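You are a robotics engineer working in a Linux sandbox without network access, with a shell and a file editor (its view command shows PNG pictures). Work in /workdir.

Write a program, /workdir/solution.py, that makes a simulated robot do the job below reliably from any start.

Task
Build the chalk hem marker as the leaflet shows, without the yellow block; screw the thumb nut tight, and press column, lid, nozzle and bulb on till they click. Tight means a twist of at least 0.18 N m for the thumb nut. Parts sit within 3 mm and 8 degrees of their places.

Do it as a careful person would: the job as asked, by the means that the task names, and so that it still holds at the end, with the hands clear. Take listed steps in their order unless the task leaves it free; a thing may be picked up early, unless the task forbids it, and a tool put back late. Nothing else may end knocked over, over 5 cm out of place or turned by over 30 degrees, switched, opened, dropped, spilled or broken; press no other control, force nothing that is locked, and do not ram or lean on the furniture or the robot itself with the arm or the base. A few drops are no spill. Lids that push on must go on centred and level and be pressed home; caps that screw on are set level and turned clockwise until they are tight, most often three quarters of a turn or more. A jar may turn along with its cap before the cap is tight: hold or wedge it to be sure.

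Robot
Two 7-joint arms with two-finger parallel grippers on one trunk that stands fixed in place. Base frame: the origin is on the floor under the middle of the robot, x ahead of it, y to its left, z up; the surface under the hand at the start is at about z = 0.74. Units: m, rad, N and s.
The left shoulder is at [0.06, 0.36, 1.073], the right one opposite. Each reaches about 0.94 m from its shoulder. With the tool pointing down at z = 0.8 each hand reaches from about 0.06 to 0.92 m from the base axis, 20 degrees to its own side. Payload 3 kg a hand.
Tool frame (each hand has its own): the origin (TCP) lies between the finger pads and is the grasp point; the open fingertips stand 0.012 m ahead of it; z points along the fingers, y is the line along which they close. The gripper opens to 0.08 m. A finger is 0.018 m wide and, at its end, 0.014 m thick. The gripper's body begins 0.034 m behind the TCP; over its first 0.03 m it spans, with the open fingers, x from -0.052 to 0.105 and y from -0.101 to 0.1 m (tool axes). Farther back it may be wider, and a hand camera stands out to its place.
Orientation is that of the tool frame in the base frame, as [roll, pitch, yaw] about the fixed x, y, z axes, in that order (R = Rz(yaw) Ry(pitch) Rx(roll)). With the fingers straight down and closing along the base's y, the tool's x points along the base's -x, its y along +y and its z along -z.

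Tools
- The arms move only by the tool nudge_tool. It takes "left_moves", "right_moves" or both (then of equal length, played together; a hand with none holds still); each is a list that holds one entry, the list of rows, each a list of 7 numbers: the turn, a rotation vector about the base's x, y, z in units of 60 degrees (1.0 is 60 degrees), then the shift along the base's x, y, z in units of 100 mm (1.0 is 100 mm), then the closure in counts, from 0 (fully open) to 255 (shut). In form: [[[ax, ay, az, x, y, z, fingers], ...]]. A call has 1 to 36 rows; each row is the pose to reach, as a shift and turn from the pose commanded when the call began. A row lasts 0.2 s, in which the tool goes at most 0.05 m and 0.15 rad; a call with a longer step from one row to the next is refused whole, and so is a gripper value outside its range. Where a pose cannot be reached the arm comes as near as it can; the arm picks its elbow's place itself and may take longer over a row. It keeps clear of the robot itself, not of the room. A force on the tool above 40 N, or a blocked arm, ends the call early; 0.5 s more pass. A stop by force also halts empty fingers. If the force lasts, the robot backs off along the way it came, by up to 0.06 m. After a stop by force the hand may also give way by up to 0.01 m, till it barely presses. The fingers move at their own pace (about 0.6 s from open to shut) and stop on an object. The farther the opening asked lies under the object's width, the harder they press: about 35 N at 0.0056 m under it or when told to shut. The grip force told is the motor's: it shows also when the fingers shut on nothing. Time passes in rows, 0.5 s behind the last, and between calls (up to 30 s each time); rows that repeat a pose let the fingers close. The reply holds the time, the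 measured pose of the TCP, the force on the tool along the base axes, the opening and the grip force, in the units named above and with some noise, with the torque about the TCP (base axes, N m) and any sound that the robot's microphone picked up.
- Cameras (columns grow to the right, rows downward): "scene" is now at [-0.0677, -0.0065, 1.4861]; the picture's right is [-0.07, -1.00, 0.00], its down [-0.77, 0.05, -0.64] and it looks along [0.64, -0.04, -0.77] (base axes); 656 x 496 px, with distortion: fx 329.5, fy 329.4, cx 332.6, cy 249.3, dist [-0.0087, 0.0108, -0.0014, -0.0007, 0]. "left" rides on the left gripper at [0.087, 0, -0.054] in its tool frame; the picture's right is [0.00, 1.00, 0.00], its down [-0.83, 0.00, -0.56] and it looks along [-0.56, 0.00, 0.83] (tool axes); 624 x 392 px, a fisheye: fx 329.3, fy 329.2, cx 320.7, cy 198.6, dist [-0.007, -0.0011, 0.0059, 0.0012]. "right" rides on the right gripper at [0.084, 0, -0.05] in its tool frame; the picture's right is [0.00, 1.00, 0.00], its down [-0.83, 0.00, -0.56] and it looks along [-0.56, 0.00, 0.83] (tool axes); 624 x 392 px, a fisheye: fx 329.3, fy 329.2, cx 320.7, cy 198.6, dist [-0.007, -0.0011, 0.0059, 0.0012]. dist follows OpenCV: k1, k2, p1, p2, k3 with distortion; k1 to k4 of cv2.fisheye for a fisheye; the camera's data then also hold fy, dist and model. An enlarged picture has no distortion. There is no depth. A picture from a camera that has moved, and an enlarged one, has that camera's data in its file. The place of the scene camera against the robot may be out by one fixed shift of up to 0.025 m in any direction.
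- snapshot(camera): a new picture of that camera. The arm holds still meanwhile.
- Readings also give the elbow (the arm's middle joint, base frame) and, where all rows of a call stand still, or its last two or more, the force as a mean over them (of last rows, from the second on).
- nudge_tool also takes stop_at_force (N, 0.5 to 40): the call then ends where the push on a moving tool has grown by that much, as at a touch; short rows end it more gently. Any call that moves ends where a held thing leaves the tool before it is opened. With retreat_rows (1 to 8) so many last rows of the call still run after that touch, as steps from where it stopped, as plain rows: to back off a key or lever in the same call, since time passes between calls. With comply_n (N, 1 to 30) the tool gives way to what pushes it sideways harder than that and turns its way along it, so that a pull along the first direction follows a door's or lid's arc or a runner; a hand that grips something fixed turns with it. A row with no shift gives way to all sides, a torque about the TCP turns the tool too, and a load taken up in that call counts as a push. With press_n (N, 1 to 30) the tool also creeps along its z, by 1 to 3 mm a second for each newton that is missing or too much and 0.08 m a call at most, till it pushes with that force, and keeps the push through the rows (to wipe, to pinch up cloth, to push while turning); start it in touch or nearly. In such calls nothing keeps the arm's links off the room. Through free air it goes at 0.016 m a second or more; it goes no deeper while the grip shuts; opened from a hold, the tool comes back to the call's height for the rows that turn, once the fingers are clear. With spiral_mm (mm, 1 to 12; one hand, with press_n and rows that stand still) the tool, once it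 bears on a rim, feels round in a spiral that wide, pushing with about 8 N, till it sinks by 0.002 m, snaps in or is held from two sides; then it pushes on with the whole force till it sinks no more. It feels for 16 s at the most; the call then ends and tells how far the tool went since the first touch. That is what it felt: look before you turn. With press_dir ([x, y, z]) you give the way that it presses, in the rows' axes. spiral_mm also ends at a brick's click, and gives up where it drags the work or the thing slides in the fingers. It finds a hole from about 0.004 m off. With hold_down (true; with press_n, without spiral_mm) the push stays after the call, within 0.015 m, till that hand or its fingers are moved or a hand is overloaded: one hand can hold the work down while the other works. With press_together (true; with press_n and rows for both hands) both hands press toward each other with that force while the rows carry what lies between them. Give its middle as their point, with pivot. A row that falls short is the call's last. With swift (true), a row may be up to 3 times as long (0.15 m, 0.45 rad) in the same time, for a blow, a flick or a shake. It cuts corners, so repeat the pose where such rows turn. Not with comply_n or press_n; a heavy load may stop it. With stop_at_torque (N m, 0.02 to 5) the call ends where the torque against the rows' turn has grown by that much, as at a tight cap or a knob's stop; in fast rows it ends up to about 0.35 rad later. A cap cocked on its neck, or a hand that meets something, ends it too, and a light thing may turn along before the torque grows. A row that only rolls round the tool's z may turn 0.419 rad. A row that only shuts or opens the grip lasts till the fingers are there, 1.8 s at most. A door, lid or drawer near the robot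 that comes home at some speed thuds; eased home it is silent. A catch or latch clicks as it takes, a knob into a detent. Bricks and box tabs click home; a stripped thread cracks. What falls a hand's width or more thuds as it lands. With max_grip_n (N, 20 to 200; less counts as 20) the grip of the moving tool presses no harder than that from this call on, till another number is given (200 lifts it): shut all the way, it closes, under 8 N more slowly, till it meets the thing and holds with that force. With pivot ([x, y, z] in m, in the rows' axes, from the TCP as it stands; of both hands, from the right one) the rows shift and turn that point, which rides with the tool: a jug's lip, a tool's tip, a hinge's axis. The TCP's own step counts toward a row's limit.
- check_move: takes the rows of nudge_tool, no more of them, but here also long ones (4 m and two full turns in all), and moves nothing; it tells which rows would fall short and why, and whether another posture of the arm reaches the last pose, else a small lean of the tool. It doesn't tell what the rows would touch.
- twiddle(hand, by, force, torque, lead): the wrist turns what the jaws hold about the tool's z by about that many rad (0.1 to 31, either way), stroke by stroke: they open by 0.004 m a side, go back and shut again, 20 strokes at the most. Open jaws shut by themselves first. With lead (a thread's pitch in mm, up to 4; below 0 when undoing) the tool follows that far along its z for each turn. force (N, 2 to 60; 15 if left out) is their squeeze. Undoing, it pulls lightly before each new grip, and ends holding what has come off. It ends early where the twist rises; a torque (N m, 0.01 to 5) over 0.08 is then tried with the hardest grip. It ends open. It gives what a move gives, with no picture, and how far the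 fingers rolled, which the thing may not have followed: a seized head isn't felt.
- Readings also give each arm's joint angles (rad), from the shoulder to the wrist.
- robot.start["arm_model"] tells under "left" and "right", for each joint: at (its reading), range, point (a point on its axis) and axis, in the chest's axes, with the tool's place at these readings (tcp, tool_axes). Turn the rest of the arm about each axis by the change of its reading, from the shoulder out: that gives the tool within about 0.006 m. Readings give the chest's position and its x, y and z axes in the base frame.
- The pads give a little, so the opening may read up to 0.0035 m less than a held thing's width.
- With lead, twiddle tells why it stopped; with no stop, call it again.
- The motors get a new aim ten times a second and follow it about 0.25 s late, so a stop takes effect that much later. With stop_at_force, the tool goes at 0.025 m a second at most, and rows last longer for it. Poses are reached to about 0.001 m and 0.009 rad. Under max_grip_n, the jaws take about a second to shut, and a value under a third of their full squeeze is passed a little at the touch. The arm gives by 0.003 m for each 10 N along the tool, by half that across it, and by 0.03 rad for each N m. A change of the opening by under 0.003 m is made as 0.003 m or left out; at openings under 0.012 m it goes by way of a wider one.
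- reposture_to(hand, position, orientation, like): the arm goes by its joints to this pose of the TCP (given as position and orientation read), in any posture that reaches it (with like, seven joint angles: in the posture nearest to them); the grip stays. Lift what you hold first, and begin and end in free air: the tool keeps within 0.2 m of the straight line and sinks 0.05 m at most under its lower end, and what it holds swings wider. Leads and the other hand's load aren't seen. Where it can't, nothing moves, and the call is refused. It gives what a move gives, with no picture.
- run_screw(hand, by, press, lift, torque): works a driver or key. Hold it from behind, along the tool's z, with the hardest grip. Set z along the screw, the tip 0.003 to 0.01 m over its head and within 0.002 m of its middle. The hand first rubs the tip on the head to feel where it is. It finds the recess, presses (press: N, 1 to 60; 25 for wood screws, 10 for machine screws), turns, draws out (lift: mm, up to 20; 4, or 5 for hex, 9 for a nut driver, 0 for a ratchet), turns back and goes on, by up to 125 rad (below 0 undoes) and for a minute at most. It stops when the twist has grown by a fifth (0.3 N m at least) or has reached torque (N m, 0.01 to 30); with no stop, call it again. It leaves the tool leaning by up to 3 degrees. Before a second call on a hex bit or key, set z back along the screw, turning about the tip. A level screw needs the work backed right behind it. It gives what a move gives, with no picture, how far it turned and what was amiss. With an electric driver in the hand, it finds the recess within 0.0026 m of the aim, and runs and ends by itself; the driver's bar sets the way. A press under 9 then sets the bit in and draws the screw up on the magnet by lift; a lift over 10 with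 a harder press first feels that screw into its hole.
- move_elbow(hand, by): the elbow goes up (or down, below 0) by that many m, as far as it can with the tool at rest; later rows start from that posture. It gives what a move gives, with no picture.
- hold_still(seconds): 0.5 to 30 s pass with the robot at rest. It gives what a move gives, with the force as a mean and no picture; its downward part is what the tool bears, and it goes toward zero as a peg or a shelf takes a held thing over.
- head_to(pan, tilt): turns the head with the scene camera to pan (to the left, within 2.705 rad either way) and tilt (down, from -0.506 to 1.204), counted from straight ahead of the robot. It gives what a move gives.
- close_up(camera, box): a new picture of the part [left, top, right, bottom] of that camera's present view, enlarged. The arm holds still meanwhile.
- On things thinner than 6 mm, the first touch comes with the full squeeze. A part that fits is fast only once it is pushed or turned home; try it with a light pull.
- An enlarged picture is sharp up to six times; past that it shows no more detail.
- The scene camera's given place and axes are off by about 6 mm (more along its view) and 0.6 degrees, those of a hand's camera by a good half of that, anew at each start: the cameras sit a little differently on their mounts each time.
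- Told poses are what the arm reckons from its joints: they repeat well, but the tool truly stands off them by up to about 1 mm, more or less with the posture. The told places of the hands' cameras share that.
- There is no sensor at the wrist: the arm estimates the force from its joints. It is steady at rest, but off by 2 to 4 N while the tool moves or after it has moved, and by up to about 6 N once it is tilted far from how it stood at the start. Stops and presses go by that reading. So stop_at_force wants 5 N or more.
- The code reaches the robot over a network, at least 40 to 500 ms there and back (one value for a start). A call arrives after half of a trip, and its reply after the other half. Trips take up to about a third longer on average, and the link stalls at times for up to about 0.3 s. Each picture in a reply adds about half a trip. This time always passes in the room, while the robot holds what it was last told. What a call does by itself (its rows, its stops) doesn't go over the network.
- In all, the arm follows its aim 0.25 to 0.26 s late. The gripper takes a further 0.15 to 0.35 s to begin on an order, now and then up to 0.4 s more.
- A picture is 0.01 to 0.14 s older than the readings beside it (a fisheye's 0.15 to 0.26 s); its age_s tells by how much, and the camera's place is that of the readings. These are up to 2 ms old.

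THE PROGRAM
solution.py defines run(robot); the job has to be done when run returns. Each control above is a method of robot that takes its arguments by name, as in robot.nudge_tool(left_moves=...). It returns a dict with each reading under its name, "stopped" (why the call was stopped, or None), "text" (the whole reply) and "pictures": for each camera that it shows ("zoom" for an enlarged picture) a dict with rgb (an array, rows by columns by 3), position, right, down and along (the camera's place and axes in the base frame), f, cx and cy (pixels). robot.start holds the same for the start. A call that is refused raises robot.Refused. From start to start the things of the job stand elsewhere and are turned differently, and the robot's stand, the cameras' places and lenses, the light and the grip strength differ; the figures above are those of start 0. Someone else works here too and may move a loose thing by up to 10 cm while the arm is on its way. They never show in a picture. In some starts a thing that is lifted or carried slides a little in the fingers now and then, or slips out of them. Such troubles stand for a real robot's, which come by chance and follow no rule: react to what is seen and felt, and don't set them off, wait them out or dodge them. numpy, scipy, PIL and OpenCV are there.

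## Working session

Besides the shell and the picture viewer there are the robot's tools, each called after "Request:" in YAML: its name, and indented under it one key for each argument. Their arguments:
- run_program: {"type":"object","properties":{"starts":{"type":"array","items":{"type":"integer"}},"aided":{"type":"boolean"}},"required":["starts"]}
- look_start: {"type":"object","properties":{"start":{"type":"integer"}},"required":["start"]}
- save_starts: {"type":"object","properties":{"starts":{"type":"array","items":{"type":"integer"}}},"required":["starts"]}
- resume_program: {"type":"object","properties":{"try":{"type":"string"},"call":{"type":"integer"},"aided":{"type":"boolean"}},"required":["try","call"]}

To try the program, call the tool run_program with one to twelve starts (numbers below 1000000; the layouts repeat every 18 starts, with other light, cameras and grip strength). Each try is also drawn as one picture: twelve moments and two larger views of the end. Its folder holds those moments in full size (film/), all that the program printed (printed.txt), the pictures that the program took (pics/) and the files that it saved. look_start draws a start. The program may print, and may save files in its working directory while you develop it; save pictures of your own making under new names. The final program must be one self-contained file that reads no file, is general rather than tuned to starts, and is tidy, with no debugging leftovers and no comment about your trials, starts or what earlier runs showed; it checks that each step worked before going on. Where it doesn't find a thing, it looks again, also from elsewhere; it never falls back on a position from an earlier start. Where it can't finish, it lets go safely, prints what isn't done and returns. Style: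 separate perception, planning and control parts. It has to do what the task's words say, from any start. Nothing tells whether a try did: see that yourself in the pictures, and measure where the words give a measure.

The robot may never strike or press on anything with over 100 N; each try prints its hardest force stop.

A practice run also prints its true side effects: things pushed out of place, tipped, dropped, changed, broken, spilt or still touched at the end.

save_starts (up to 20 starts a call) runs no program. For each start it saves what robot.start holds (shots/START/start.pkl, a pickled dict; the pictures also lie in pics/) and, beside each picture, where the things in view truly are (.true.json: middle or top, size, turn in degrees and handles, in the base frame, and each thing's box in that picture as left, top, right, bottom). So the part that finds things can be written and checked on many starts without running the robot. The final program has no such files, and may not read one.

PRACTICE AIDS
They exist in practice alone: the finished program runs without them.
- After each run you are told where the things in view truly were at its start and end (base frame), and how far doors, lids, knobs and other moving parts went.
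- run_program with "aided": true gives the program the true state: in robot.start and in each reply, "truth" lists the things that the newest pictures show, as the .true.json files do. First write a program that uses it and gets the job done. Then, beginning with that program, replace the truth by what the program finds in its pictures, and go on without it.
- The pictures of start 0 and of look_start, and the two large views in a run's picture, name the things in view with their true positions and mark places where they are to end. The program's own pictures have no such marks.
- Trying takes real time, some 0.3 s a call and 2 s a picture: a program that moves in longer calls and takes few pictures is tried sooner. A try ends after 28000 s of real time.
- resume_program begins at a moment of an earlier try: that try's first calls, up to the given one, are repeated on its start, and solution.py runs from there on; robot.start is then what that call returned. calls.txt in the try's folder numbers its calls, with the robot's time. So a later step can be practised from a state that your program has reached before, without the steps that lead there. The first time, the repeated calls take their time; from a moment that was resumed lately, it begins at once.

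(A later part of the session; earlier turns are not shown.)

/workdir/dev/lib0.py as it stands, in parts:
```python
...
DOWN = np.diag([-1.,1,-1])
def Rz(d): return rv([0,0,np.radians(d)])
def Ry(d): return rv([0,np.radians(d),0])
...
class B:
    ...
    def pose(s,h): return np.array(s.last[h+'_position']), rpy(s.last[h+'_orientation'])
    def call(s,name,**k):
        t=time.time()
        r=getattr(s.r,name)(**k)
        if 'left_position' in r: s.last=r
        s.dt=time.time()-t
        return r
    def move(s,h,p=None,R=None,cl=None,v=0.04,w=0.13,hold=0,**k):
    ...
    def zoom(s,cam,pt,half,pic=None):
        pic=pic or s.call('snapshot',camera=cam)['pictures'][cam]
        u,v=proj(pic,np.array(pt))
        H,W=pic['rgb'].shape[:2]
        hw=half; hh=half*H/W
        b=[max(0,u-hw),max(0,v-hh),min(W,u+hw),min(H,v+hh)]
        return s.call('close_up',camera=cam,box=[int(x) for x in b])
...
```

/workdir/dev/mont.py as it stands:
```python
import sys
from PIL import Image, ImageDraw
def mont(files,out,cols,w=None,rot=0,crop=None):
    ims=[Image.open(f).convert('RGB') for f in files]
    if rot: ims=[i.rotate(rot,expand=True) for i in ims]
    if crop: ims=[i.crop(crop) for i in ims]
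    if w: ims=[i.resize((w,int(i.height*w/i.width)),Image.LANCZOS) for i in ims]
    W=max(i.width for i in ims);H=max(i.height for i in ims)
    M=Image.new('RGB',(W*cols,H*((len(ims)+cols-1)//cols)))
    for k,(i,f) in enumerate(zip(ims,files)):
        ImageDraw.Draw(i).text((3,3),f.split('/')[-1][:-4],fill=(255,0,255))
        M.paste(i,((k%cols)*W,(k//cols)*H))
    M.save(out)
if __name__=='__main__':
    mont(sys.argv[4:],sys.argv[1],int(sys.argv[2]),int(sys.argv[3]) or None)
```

View /workdir/dev/a.png

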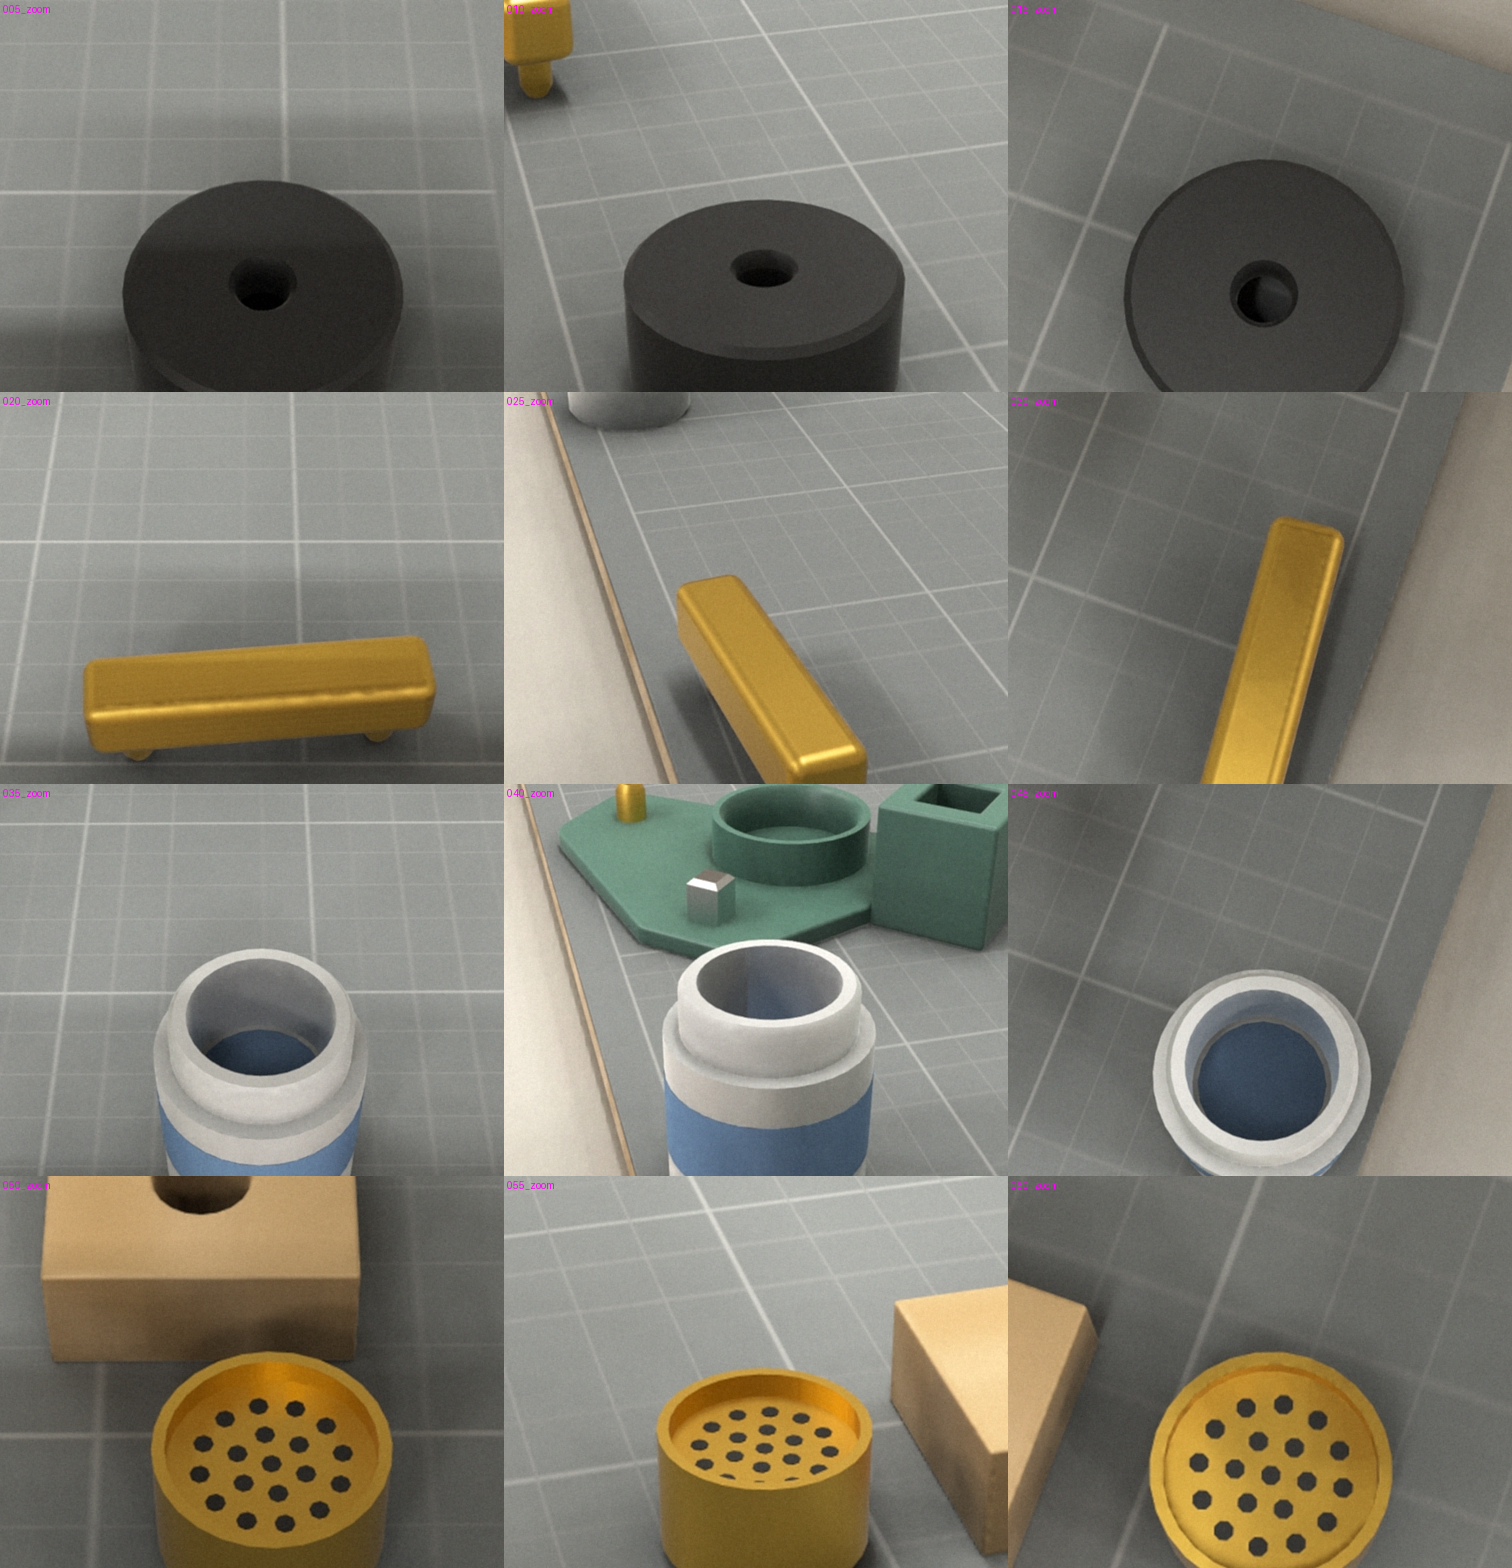

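View /workdir/dev/b.png

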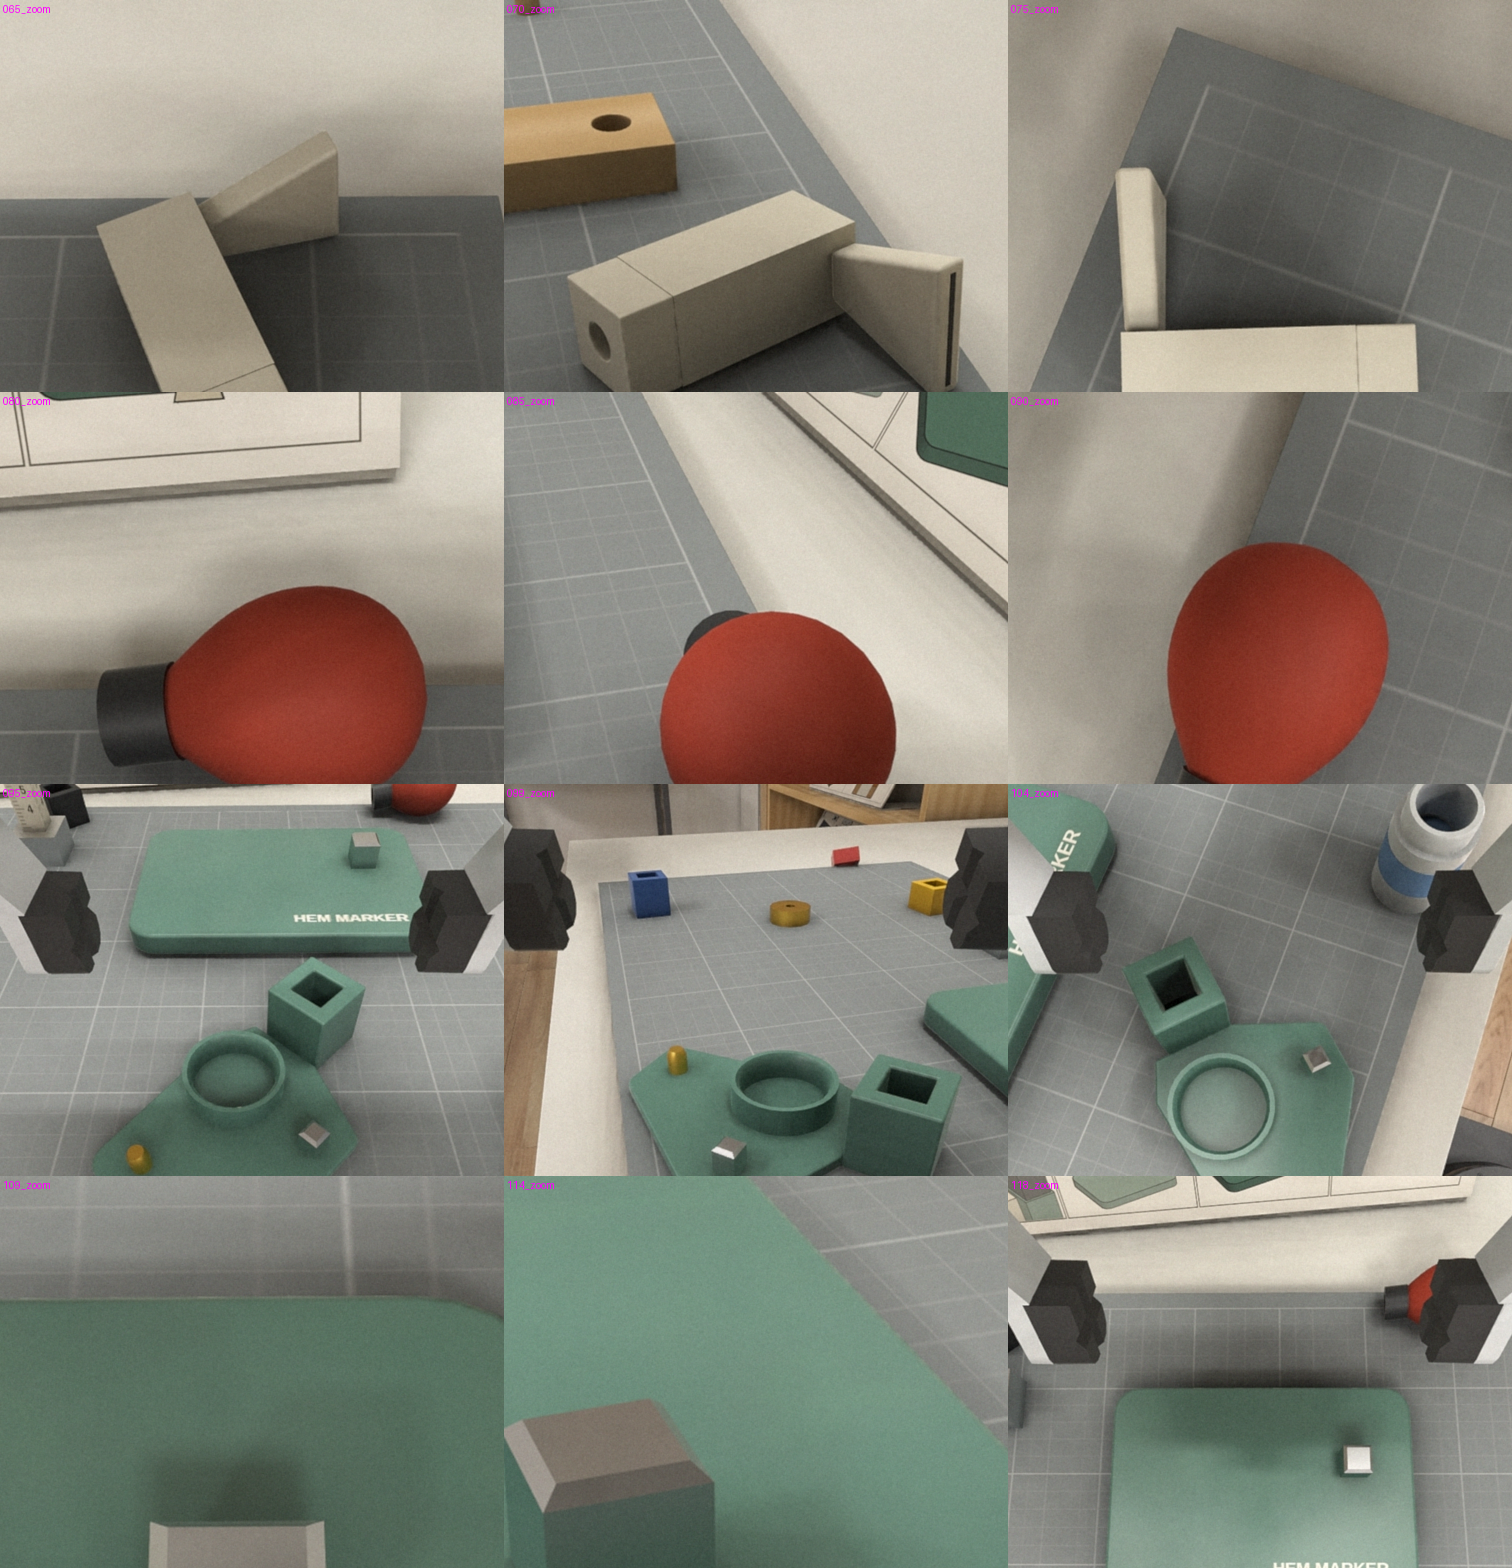

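View /workdir/dev/c.png

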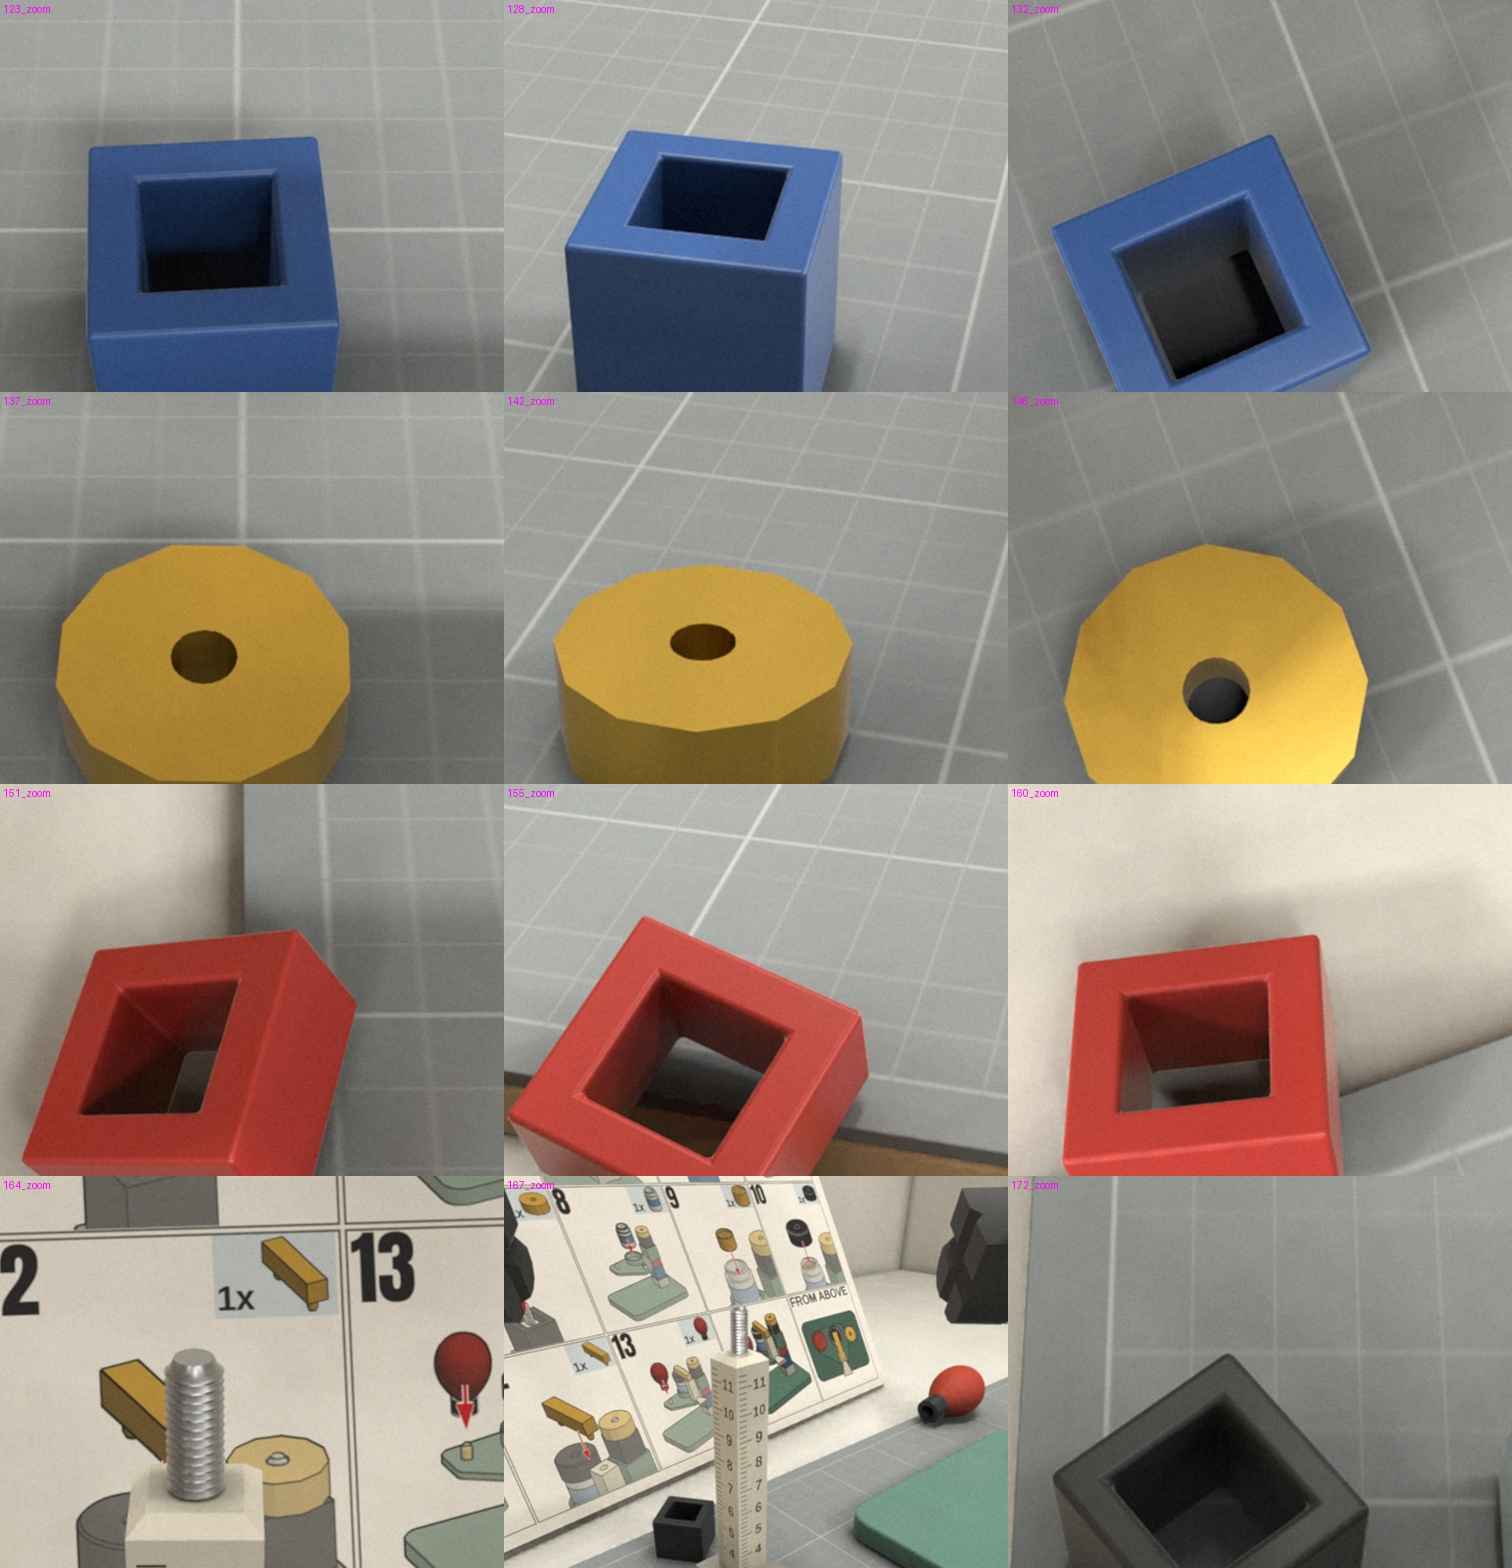

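```bash
cd /workdir
python3 - <<'EOF'
import pickle,numpy as np
s,log=pickle.load(open('runs/004_start0/log.pkl','rb'))
for l in log[:3]+log[18:20]:
    p=l['pic']; print(l['name'],p['rgb'].shape,p['f'],p['cx'],p['cy'],p['age_s'],np.round(l['R'].T@(p['position']-l['p']),4),np.round(l['R'].T@p['along'],4),np.round(l['R'].T@p['right'],4))
from PIL import Image
print(Image.open('runs/003_start0/pics/004_zoom.png').size)
EOF
head -30 runs/004_start0/calls.txt
```

```text
jar lid (624, 624, 3) 1273.2 316.6 316.4 0.26 [ 0.0841  0.0001 -0.0502] [-0.5622  0.0021  0.8271] [ 0.0021  1.     -0.0012]
jar lid (624, 624, 3) 1447.4 317.4 316.7 0.254 [ 0.0843  0.0002 -0.0501] [-5.640e-01  1.000e-04  8.258e-01] [2.0000e-04 1.0001e+00 1.0000e-04]
jar lid (624, 624, 3) 1273.2 316.6 316.4 0.229 [ 0.0843  0.     -0.0503] [-5.609e-01  6.000e-04  8.278e-01] [0.0025 0.9999 0.0011]
marker carriage (624, 624, 3) 440.6 314.4 313.8 0.245 [ 0.0844  0.     -0.05  ] [-0.5632  0.0012  0.8263] [ 9.e-04  1.e+00 -1.e-03]
marker carriage (624, 624, 3) 523.7 314.5 314.0 0.258 [ 0.0845 -0.0002 -0.0501] [-0.5631  0.0024  0.8264] [ 0.0015  1.     -0.0018]
(624, 624)
1 2.1 s nudge_tool
2 3.9 s nudge_tool
3 5.6 s nudge_tool
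4 5.7 s close_up
5 6.8 s nudge_tool
6 9.6 s nudge_tool
7 11.4 s nudge_tool
8 11.5 s close_up
9 12.7 s nudge_tool
10 17.4 s nudge_tool
11 19.1 s nudge_tool
12 19.2 s close_up
13 20.4 s nudge_tool
14 22.9 s nudge_tool
15 24.7 s nudge_tool
16 24.7 s close_up
17 25.9 s nudge_tool
18 28.6 s nudge_tool
19 30.4 s nudge_tool
20 30.5 s close_up
21 31.9 s nudge_tool
22 36.5 s nudge_tool
23 38.2 s nudge_tool
24 38.3 s close_up
25 39.4 s nudge_tool
26 42.0 s nudge_tool
27 43.7 s nudge_tool
28 43.8 s close_up
29 45.0 s nudge_tool
30 47.7 s nudge_tool
```

```bash
cd /workdir; cat dev/lib0.py > solution.py; cat >> solution.py <<'EOF'
def run(robot):
    b=B(robot)
    def err(h,p,R,tag):
        print(tag,b.last['clock'],np.round((b.pose(h)[0]-p)*1000,1),np.round(np.degrees(Rot.from_matrix(b.pose(h)[1]@R.T).as_rotvec()),2),b.last[h+'_wrist_force'],round(b.dt,2))
    h='right'
    p,R=b.pose(h)
    def rel(d,n=1,hold=0,**k):
        rows=[[0,0,0]+list(np.array(d)*10*(i+1)/n)+[0] for i in range(n)]
        rows+=[rows[-1]]*hold
        return b.call('nudge_tool',right_moves=[rows],**k)
    for d,n in (([0.03,-0.05,-0.1],4),([0.0005,0,0],1),([0,0.0005,0],1),([0,0,-0.02],8),([0.02,0.02,0.02],2),([-0.001,0.001,0],1)):
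        rel(d,n); p=p+d; err(h,p,R,'move %s'%d)
        for i in range(3):
            b.call('hold_still',seconds=0.5); err(h,p,R,'   hold')
        b.call('hold_still',seconds=3); err(h,p,R,'   hold3')
    print(b.last['text'])
    rel([0,0,-0.03],10,stop_at_force=6); p=p+[0,0,-0.03]; err(h,p,R,'slow'); print(b.last['text'])
    b.move('right',[0.5,-0.1,1.0],DOWN)
    b.move('left',[0.5,0.2,1.05],DOWN)
    b.move('left',[0.5,0.16,1.05],Rz(-90)@Ry(-55)@DOWN)
    def snap(c,box=None,name=''):
        r=b.call('close_up',camera=c,box=box) if box else b.call('snapshot',camera=c)
        pic=list(r['pictures'].values())[0]
        b.log.append(dict(name=name,hand=c,pic=pic,last={k:v for k,v in b.last.items() if k!='pictures'}))
    b.call('hold_still',seconds=1)
    snap('left',[150,20,500,370],'side')
    b.move('right',[0.5,-0.1,1.0],Rz(90)@DOWN,cl=150,hold=5)
    snap('left',[150,20,500,370],'front')
    b.move('right',[0.5,-0.1,1.0],Rz(-90)@DOWN,hold=5)
    snap('left',[150,20,500,370],'back')
    b.move('left',[0.5,0.3,1.05],DOWN)
    b.move('right',[0.5,-0.2,0.9],DOWN)
    for cl in (0,100,200,255):
        r=b.move('right',cl=cl,hold=5); print(cl,r['right_finger_gap'],r['right_finger_force'])
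        snap('right',[150,150,490,392] if cl<150 else [260,260,380,380],'fing%d'%cl)
    pickle.dump((robot.start,b.log),open('log.pkl','wb'))
EOF
```

```text
(no output)
```

Request:
run_program:
  starts: [0]

```text
start 0: the program ran to its end; ended at 85 s after 50 calls; force stops 0; side effects: none; picture: runs/005_start0/film.png
truly, at the start (base frame, m): hem marker base middle [0.588, -0.028, 0.763], turned -90.0 degrees; blue gauge block middle [0.426, 0.265, 0.763], turned -176.0 degrees; red gauge block middle [0.635, 0.377, 0.754], turned -15.0 degrees; marker carriage middle [0.436, -0.014, 0.764], turned -43.0 degrees; top sleeve middle [0.685, 0.12, 0.76], turned -51.0 degrees; chalk jar middle [0.408, -0.127, 0.77], turned -161.0 degrees; chalk sieve middle [0.588, -0.304, 0.755], turned -50.0 degrees; feed pipe middle [0.403, -0.281, 0.759], turned 5.0 degrees; scale column middle [0.638, 0.122, 0.811], turned -90.0 degrees; thumb nut middle [0.523, 0.216, 0.754], turned 164.0 degrees; jar lid middle [0.422, -0.385, 0.756], turned 82.0 degrees; fan nozzle middle [0.672, -0.379, 0.76], turned 112.0 degrees; puffer bulb middle [0.693, -0.125, 0.766], turned 142.0 degrees; yellow gauge block middle [0.638, 0.212, 0.759], turned -80.0 degrees; hem marker work board middle [0.548, -0.028, 0.75], turned -90.0 degrees; hem marker leaflet middle [0.853, 0.059, 0.873], turned -85.0 degrees
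truly, at the end (base frame, m): hem marker base middle [0.588, -0.028, 0.763], turned -90.0 degrees; blue gauge block middle [0.426, 0.265, 0.763], turned -176.0 degrees; red gauge block middle [0.635, 0.377, 0.754], turned -15.0 degrees; marker carriage middle [0.436, -0.014, 0.764], turned -43.0 degrees; top sleeve middle [0.685, 0.12, 0.76], turned -51.0 degrees; chalk jar middle [0.408, -0.127, 0.77], turned -161.0 degrees; chalk sieve middle [0.588, -0.304, 0.755], turned -50.0 degrees; feed pipe middle [0.403, -0.281, 0.759], turned 5.0 degrees; scale column middle [0.638, 0.122, 0.811], turned -90.0 degrees; thumb nut middle [0.523, 0.216, 0.754], turned 164.0 degrees; jar lid middle [0.422, -0.385, 0.756], turned 82.0 degrees; fan nozzle middle [0.672, -0.379, 0.76], turned 112.0 degrees; puffer bulb middle [0.693, -0.125, 0.766], turned 142.0 degrees; hem marker work board middle [0.548, -0.028, 0.75], turned -90.0 degrees; yellow gauge block middle [0.638, 0.212, 0.759], turned -80.0 degrees; hem marker leaflet middle [0.853, 0.059, 0.873], turned -85.0 degrees
 0.4] [0. 0. 0.] [-0.6, 1.0, -1.6] 3.07
move [0.02, 0.02, 0.02] 32.7 [-0.5  0.1  0.4] [0. 0. 0.] [0.3, 0.5, -0.9] 0.69
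   hold 33.7 [-0.6  0.   0.2] [0. 0. 0.] [0.3, 0.4, -0.8] 0.73
   hold 34.8 [-0.6  0.   0.2] [0. 0. 0.] [0.3, 0.4, -0.8] 1.35
   hold 35.8 [-0.6  0.   0.2] [0. 0. 0.] [0.3, 0.5, -0.8] 0.63
   hold3 39.4 [-0.6  0.   0.2] [0. 0. 0.] [0.3, 0.4, -0.8] 2.83
move [-0.001, 0.001, 0] 40.1 [-0.2  0.2  0. ] [-0.   -0.06  0.  ] [0.5, 0.7, -0.4] 1.14
   hold 41.1 [ 0.2 -0.4 -0.2] [0. 0. 0.] [0.5, 0.6, -0.1] 0.71
   hold 42.2 [ 0.2 -0.4 -0.2] [0. 0. 0.] [0.5, 0.6, -0.1] 0.66
   hold 43.5 [ 0.2 -0.4 -0.2] [0. 0. 0.] [0.5, 0.6, -0.1] 0.84
   hold3 47.0 [ 0.2 -0.4 -0.2] [0. 0. 0.] [0.5, 0.6, -0.1] 2.14
clock: 47.0
left_position: [0.6113, 0.2078, 1.0845]
left_orientation: [-3.142, 0.0, 3.141]
left_wrist_force: [-0.5, 0.7, 0.7]
left_mean force: [-0.51, 0.67, 0.72]
left_ft_torque: [-0.08, -0.14, 0.02]
left_finger_gap: 0.08
left_finger_force: 0.0
left_joint angles: [0.192, 0.061, 0.079, 1.957, -0.005, 1.122, 0.274]
left_elbow: [0.1588, 0.334, 1.3829]
right_position: [0.5246, -0.2355, 0.9362]
right_orientation: [-3.142, -0.003, 3.141]
right_wrist_force: [0.5, 0.6, -0.1]
right_mean force: [0.5, 0.6, -0.09]
right_ft_torque: [-0.16, 0.0, -0.05]
right_finger_gap: 0.08
right_finger_force: 0.0
right_joint angles: [0.157, 0.01, 0.105, 2.443, 0.0, 0.689, 0.262]
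right_elbow: [0.1428, -0.3379, 1.3879]
chest position: [-0.0, -0.0001, 1.073]
chest axes: [[1.0, 0.0, 0.0], [0.0, 1.0, 0.0], [0.0, 0.0, 1.0]]
head pan, tilt: [-0.066, 0.876]
slow 49.5 [-0.3 -0.4  0.1] [0. 0. 0.] [-0.6, 2.4, -1.4] 2.39
clock: 49.5
left_position: [0.6112, 0.2078, 1.0845]
left_orientation: [-3.142, 0.0, 3.141]
left_wrist_force: [-0.6, 0.7, 0.8]
left_ft_torque: [-0.09, -0.15, 0.01]
left_finger_gap: 0.08
left_finger_force: 0.0
left_joint angles: [0.192, 0.061, 0.079, 1.957, -0.005, 1.122, 0.274]
left_elbow: [0.1579, 0.334, 1.383]
right_position: [0.5241, -0.2355, 0.9065]
right_orientation: [-3.142, -0.003, 3.141]
right_wrist_force: [-0.6, 2.4, -1.4]
right_ft_torque: [-0.36, -0.23, -0.13]
right_finger_gap: 0.08
right_finger_force: 0.0
right_joint angles: [0.157, 0.077, 0.103, 2.457, -0.012, 0.611, 0.271]
right_elbow: [0.1631, -0.3351, 1.3819]
right joints allow a turn about the tool's z of: [1.745, -3.84]
chest position: [-0.0001, -0.0001, 1.073]
chest axes: [[1.0, 0.0, 0.0001], [0.0, 1.0, 0.0], [-0.0001, 0.0, 1.0]]
head pan, tilt: [-0.066, 0.876]
0 0.08 0.2
100 0.049 0.1
200 0.0169 0.2
255 0.0 27.6
```

```bash
cd /workdir; head -21 runs/005_start0/printed.txt; cd dev; python3 -c "
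from mont import *; import glob
f=sorted(glob.glob('../runs/005_start0/pics/*zoom.png'))
mont(f[:3],'a.png',3,rot=180); mont([f[3],f[5],f[6]],'b.png',3,rot=180)"
```

```text
move [0.03, -0.05, -0.1] 1.4 [ 0.  -0.1  0.8] [ 0.07 -0.   -0.  ] [-0.3, 1.0, 0.8] 1.33
   hold 2.4 [-0.1 -0.5 -0.3] [0. 0. 0.] [-0.7, 1.5, -0.1] 0.74
   hold 3.5 [ 0.  -0.5 -0.3] [0. 0. 0.] [-0.7, 1.5, -0.1] 0.88
   hold 4.5 [ 0.  -0.5 -0.3] [0. 0. 0.] [-0.7, 1.5, -0.1] 0.78
   hold3 8.1 [ 0.  -0.5 -0.3] [0. 0. 0.] [-0.7, 1.5, -0.1] 2.77
move [0.0005, 0, 0] 8.8 [-0.5 -0.5 -0.3] [0. 0. 0.] [-0.7, 1.4, -0.1] 1.68
   hold 9.8 [-0.6 -0.5 -0.3] [0. 0. 0.] [-0.8, 1.5, -0.1] 0.9
   hold 10.9 [-0.5 -0.5 -0.3] [0. 0. 0.] [-0.7, 1.4, -0.1] 0.83
   hold 11.9 [-0.6 -0.5 -0.3] [0. 0. 0.] [-0.8, 1.6, -0.2] 0.86
   hold3 15.5 [-0.6 -0.5 -0.3] [0. 0. 0.] [-0.7, 1.5, -0.2] 2.4
move [0, 0.0005, 0] 16.2 [-0.3  0.  -0.4] [0. 0. 0.] [-1.1, 1.1, 0.5] 1.26
   hold 17.3 [-0.3  0.  -0.5] [0. 0. 0.] [-1.1, 1.0, 0.6] 0.68
   hold 18.3 [-0.3  0.  -0.5] [0. 0. 0.] [-1.1, 1.1, 0.6] 0.87
   hold 19.4 [-0.3  0.  -0.5] [0. 0. 0.] [-1.1, 1.1, 0.6] 0.66
   hold3 22.9 [-0.3  0.  -0.5] [0. 0. 0.] [-1.1, 1.1, 0.6] 2.3
move [0, 0, -0.02] 25.1 [-0.2  0.   0.2] [0. 0. 0.] [-0.7, 1.0, -1.6] 2.26
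   hold 26.1 [-0.1  0.   0.4] [0. 0. 0.] [-0.6, 1.0, -1.5] 0.83
   hold 27.1 [-0.1  0.   0.4] [0. 0. 0.] [-0.6, 1.0, -1.6] 0.97
   hold 28.2 [-0.1  0.   0.4] [0. 0. 0.] [-0.7, 1.0, -1.6] 0.94
   hold3 31.7 [-0.1  0.   0.4] [0. 0. 0.] [-0.6, 1.0, -1.6] 3.07
move [0.02, 0.02, 0.02] 32.7 [-0.5  0.1  0.4] [0. 0. 0.] [0.3, 0.5, -0.9] 0.69
```

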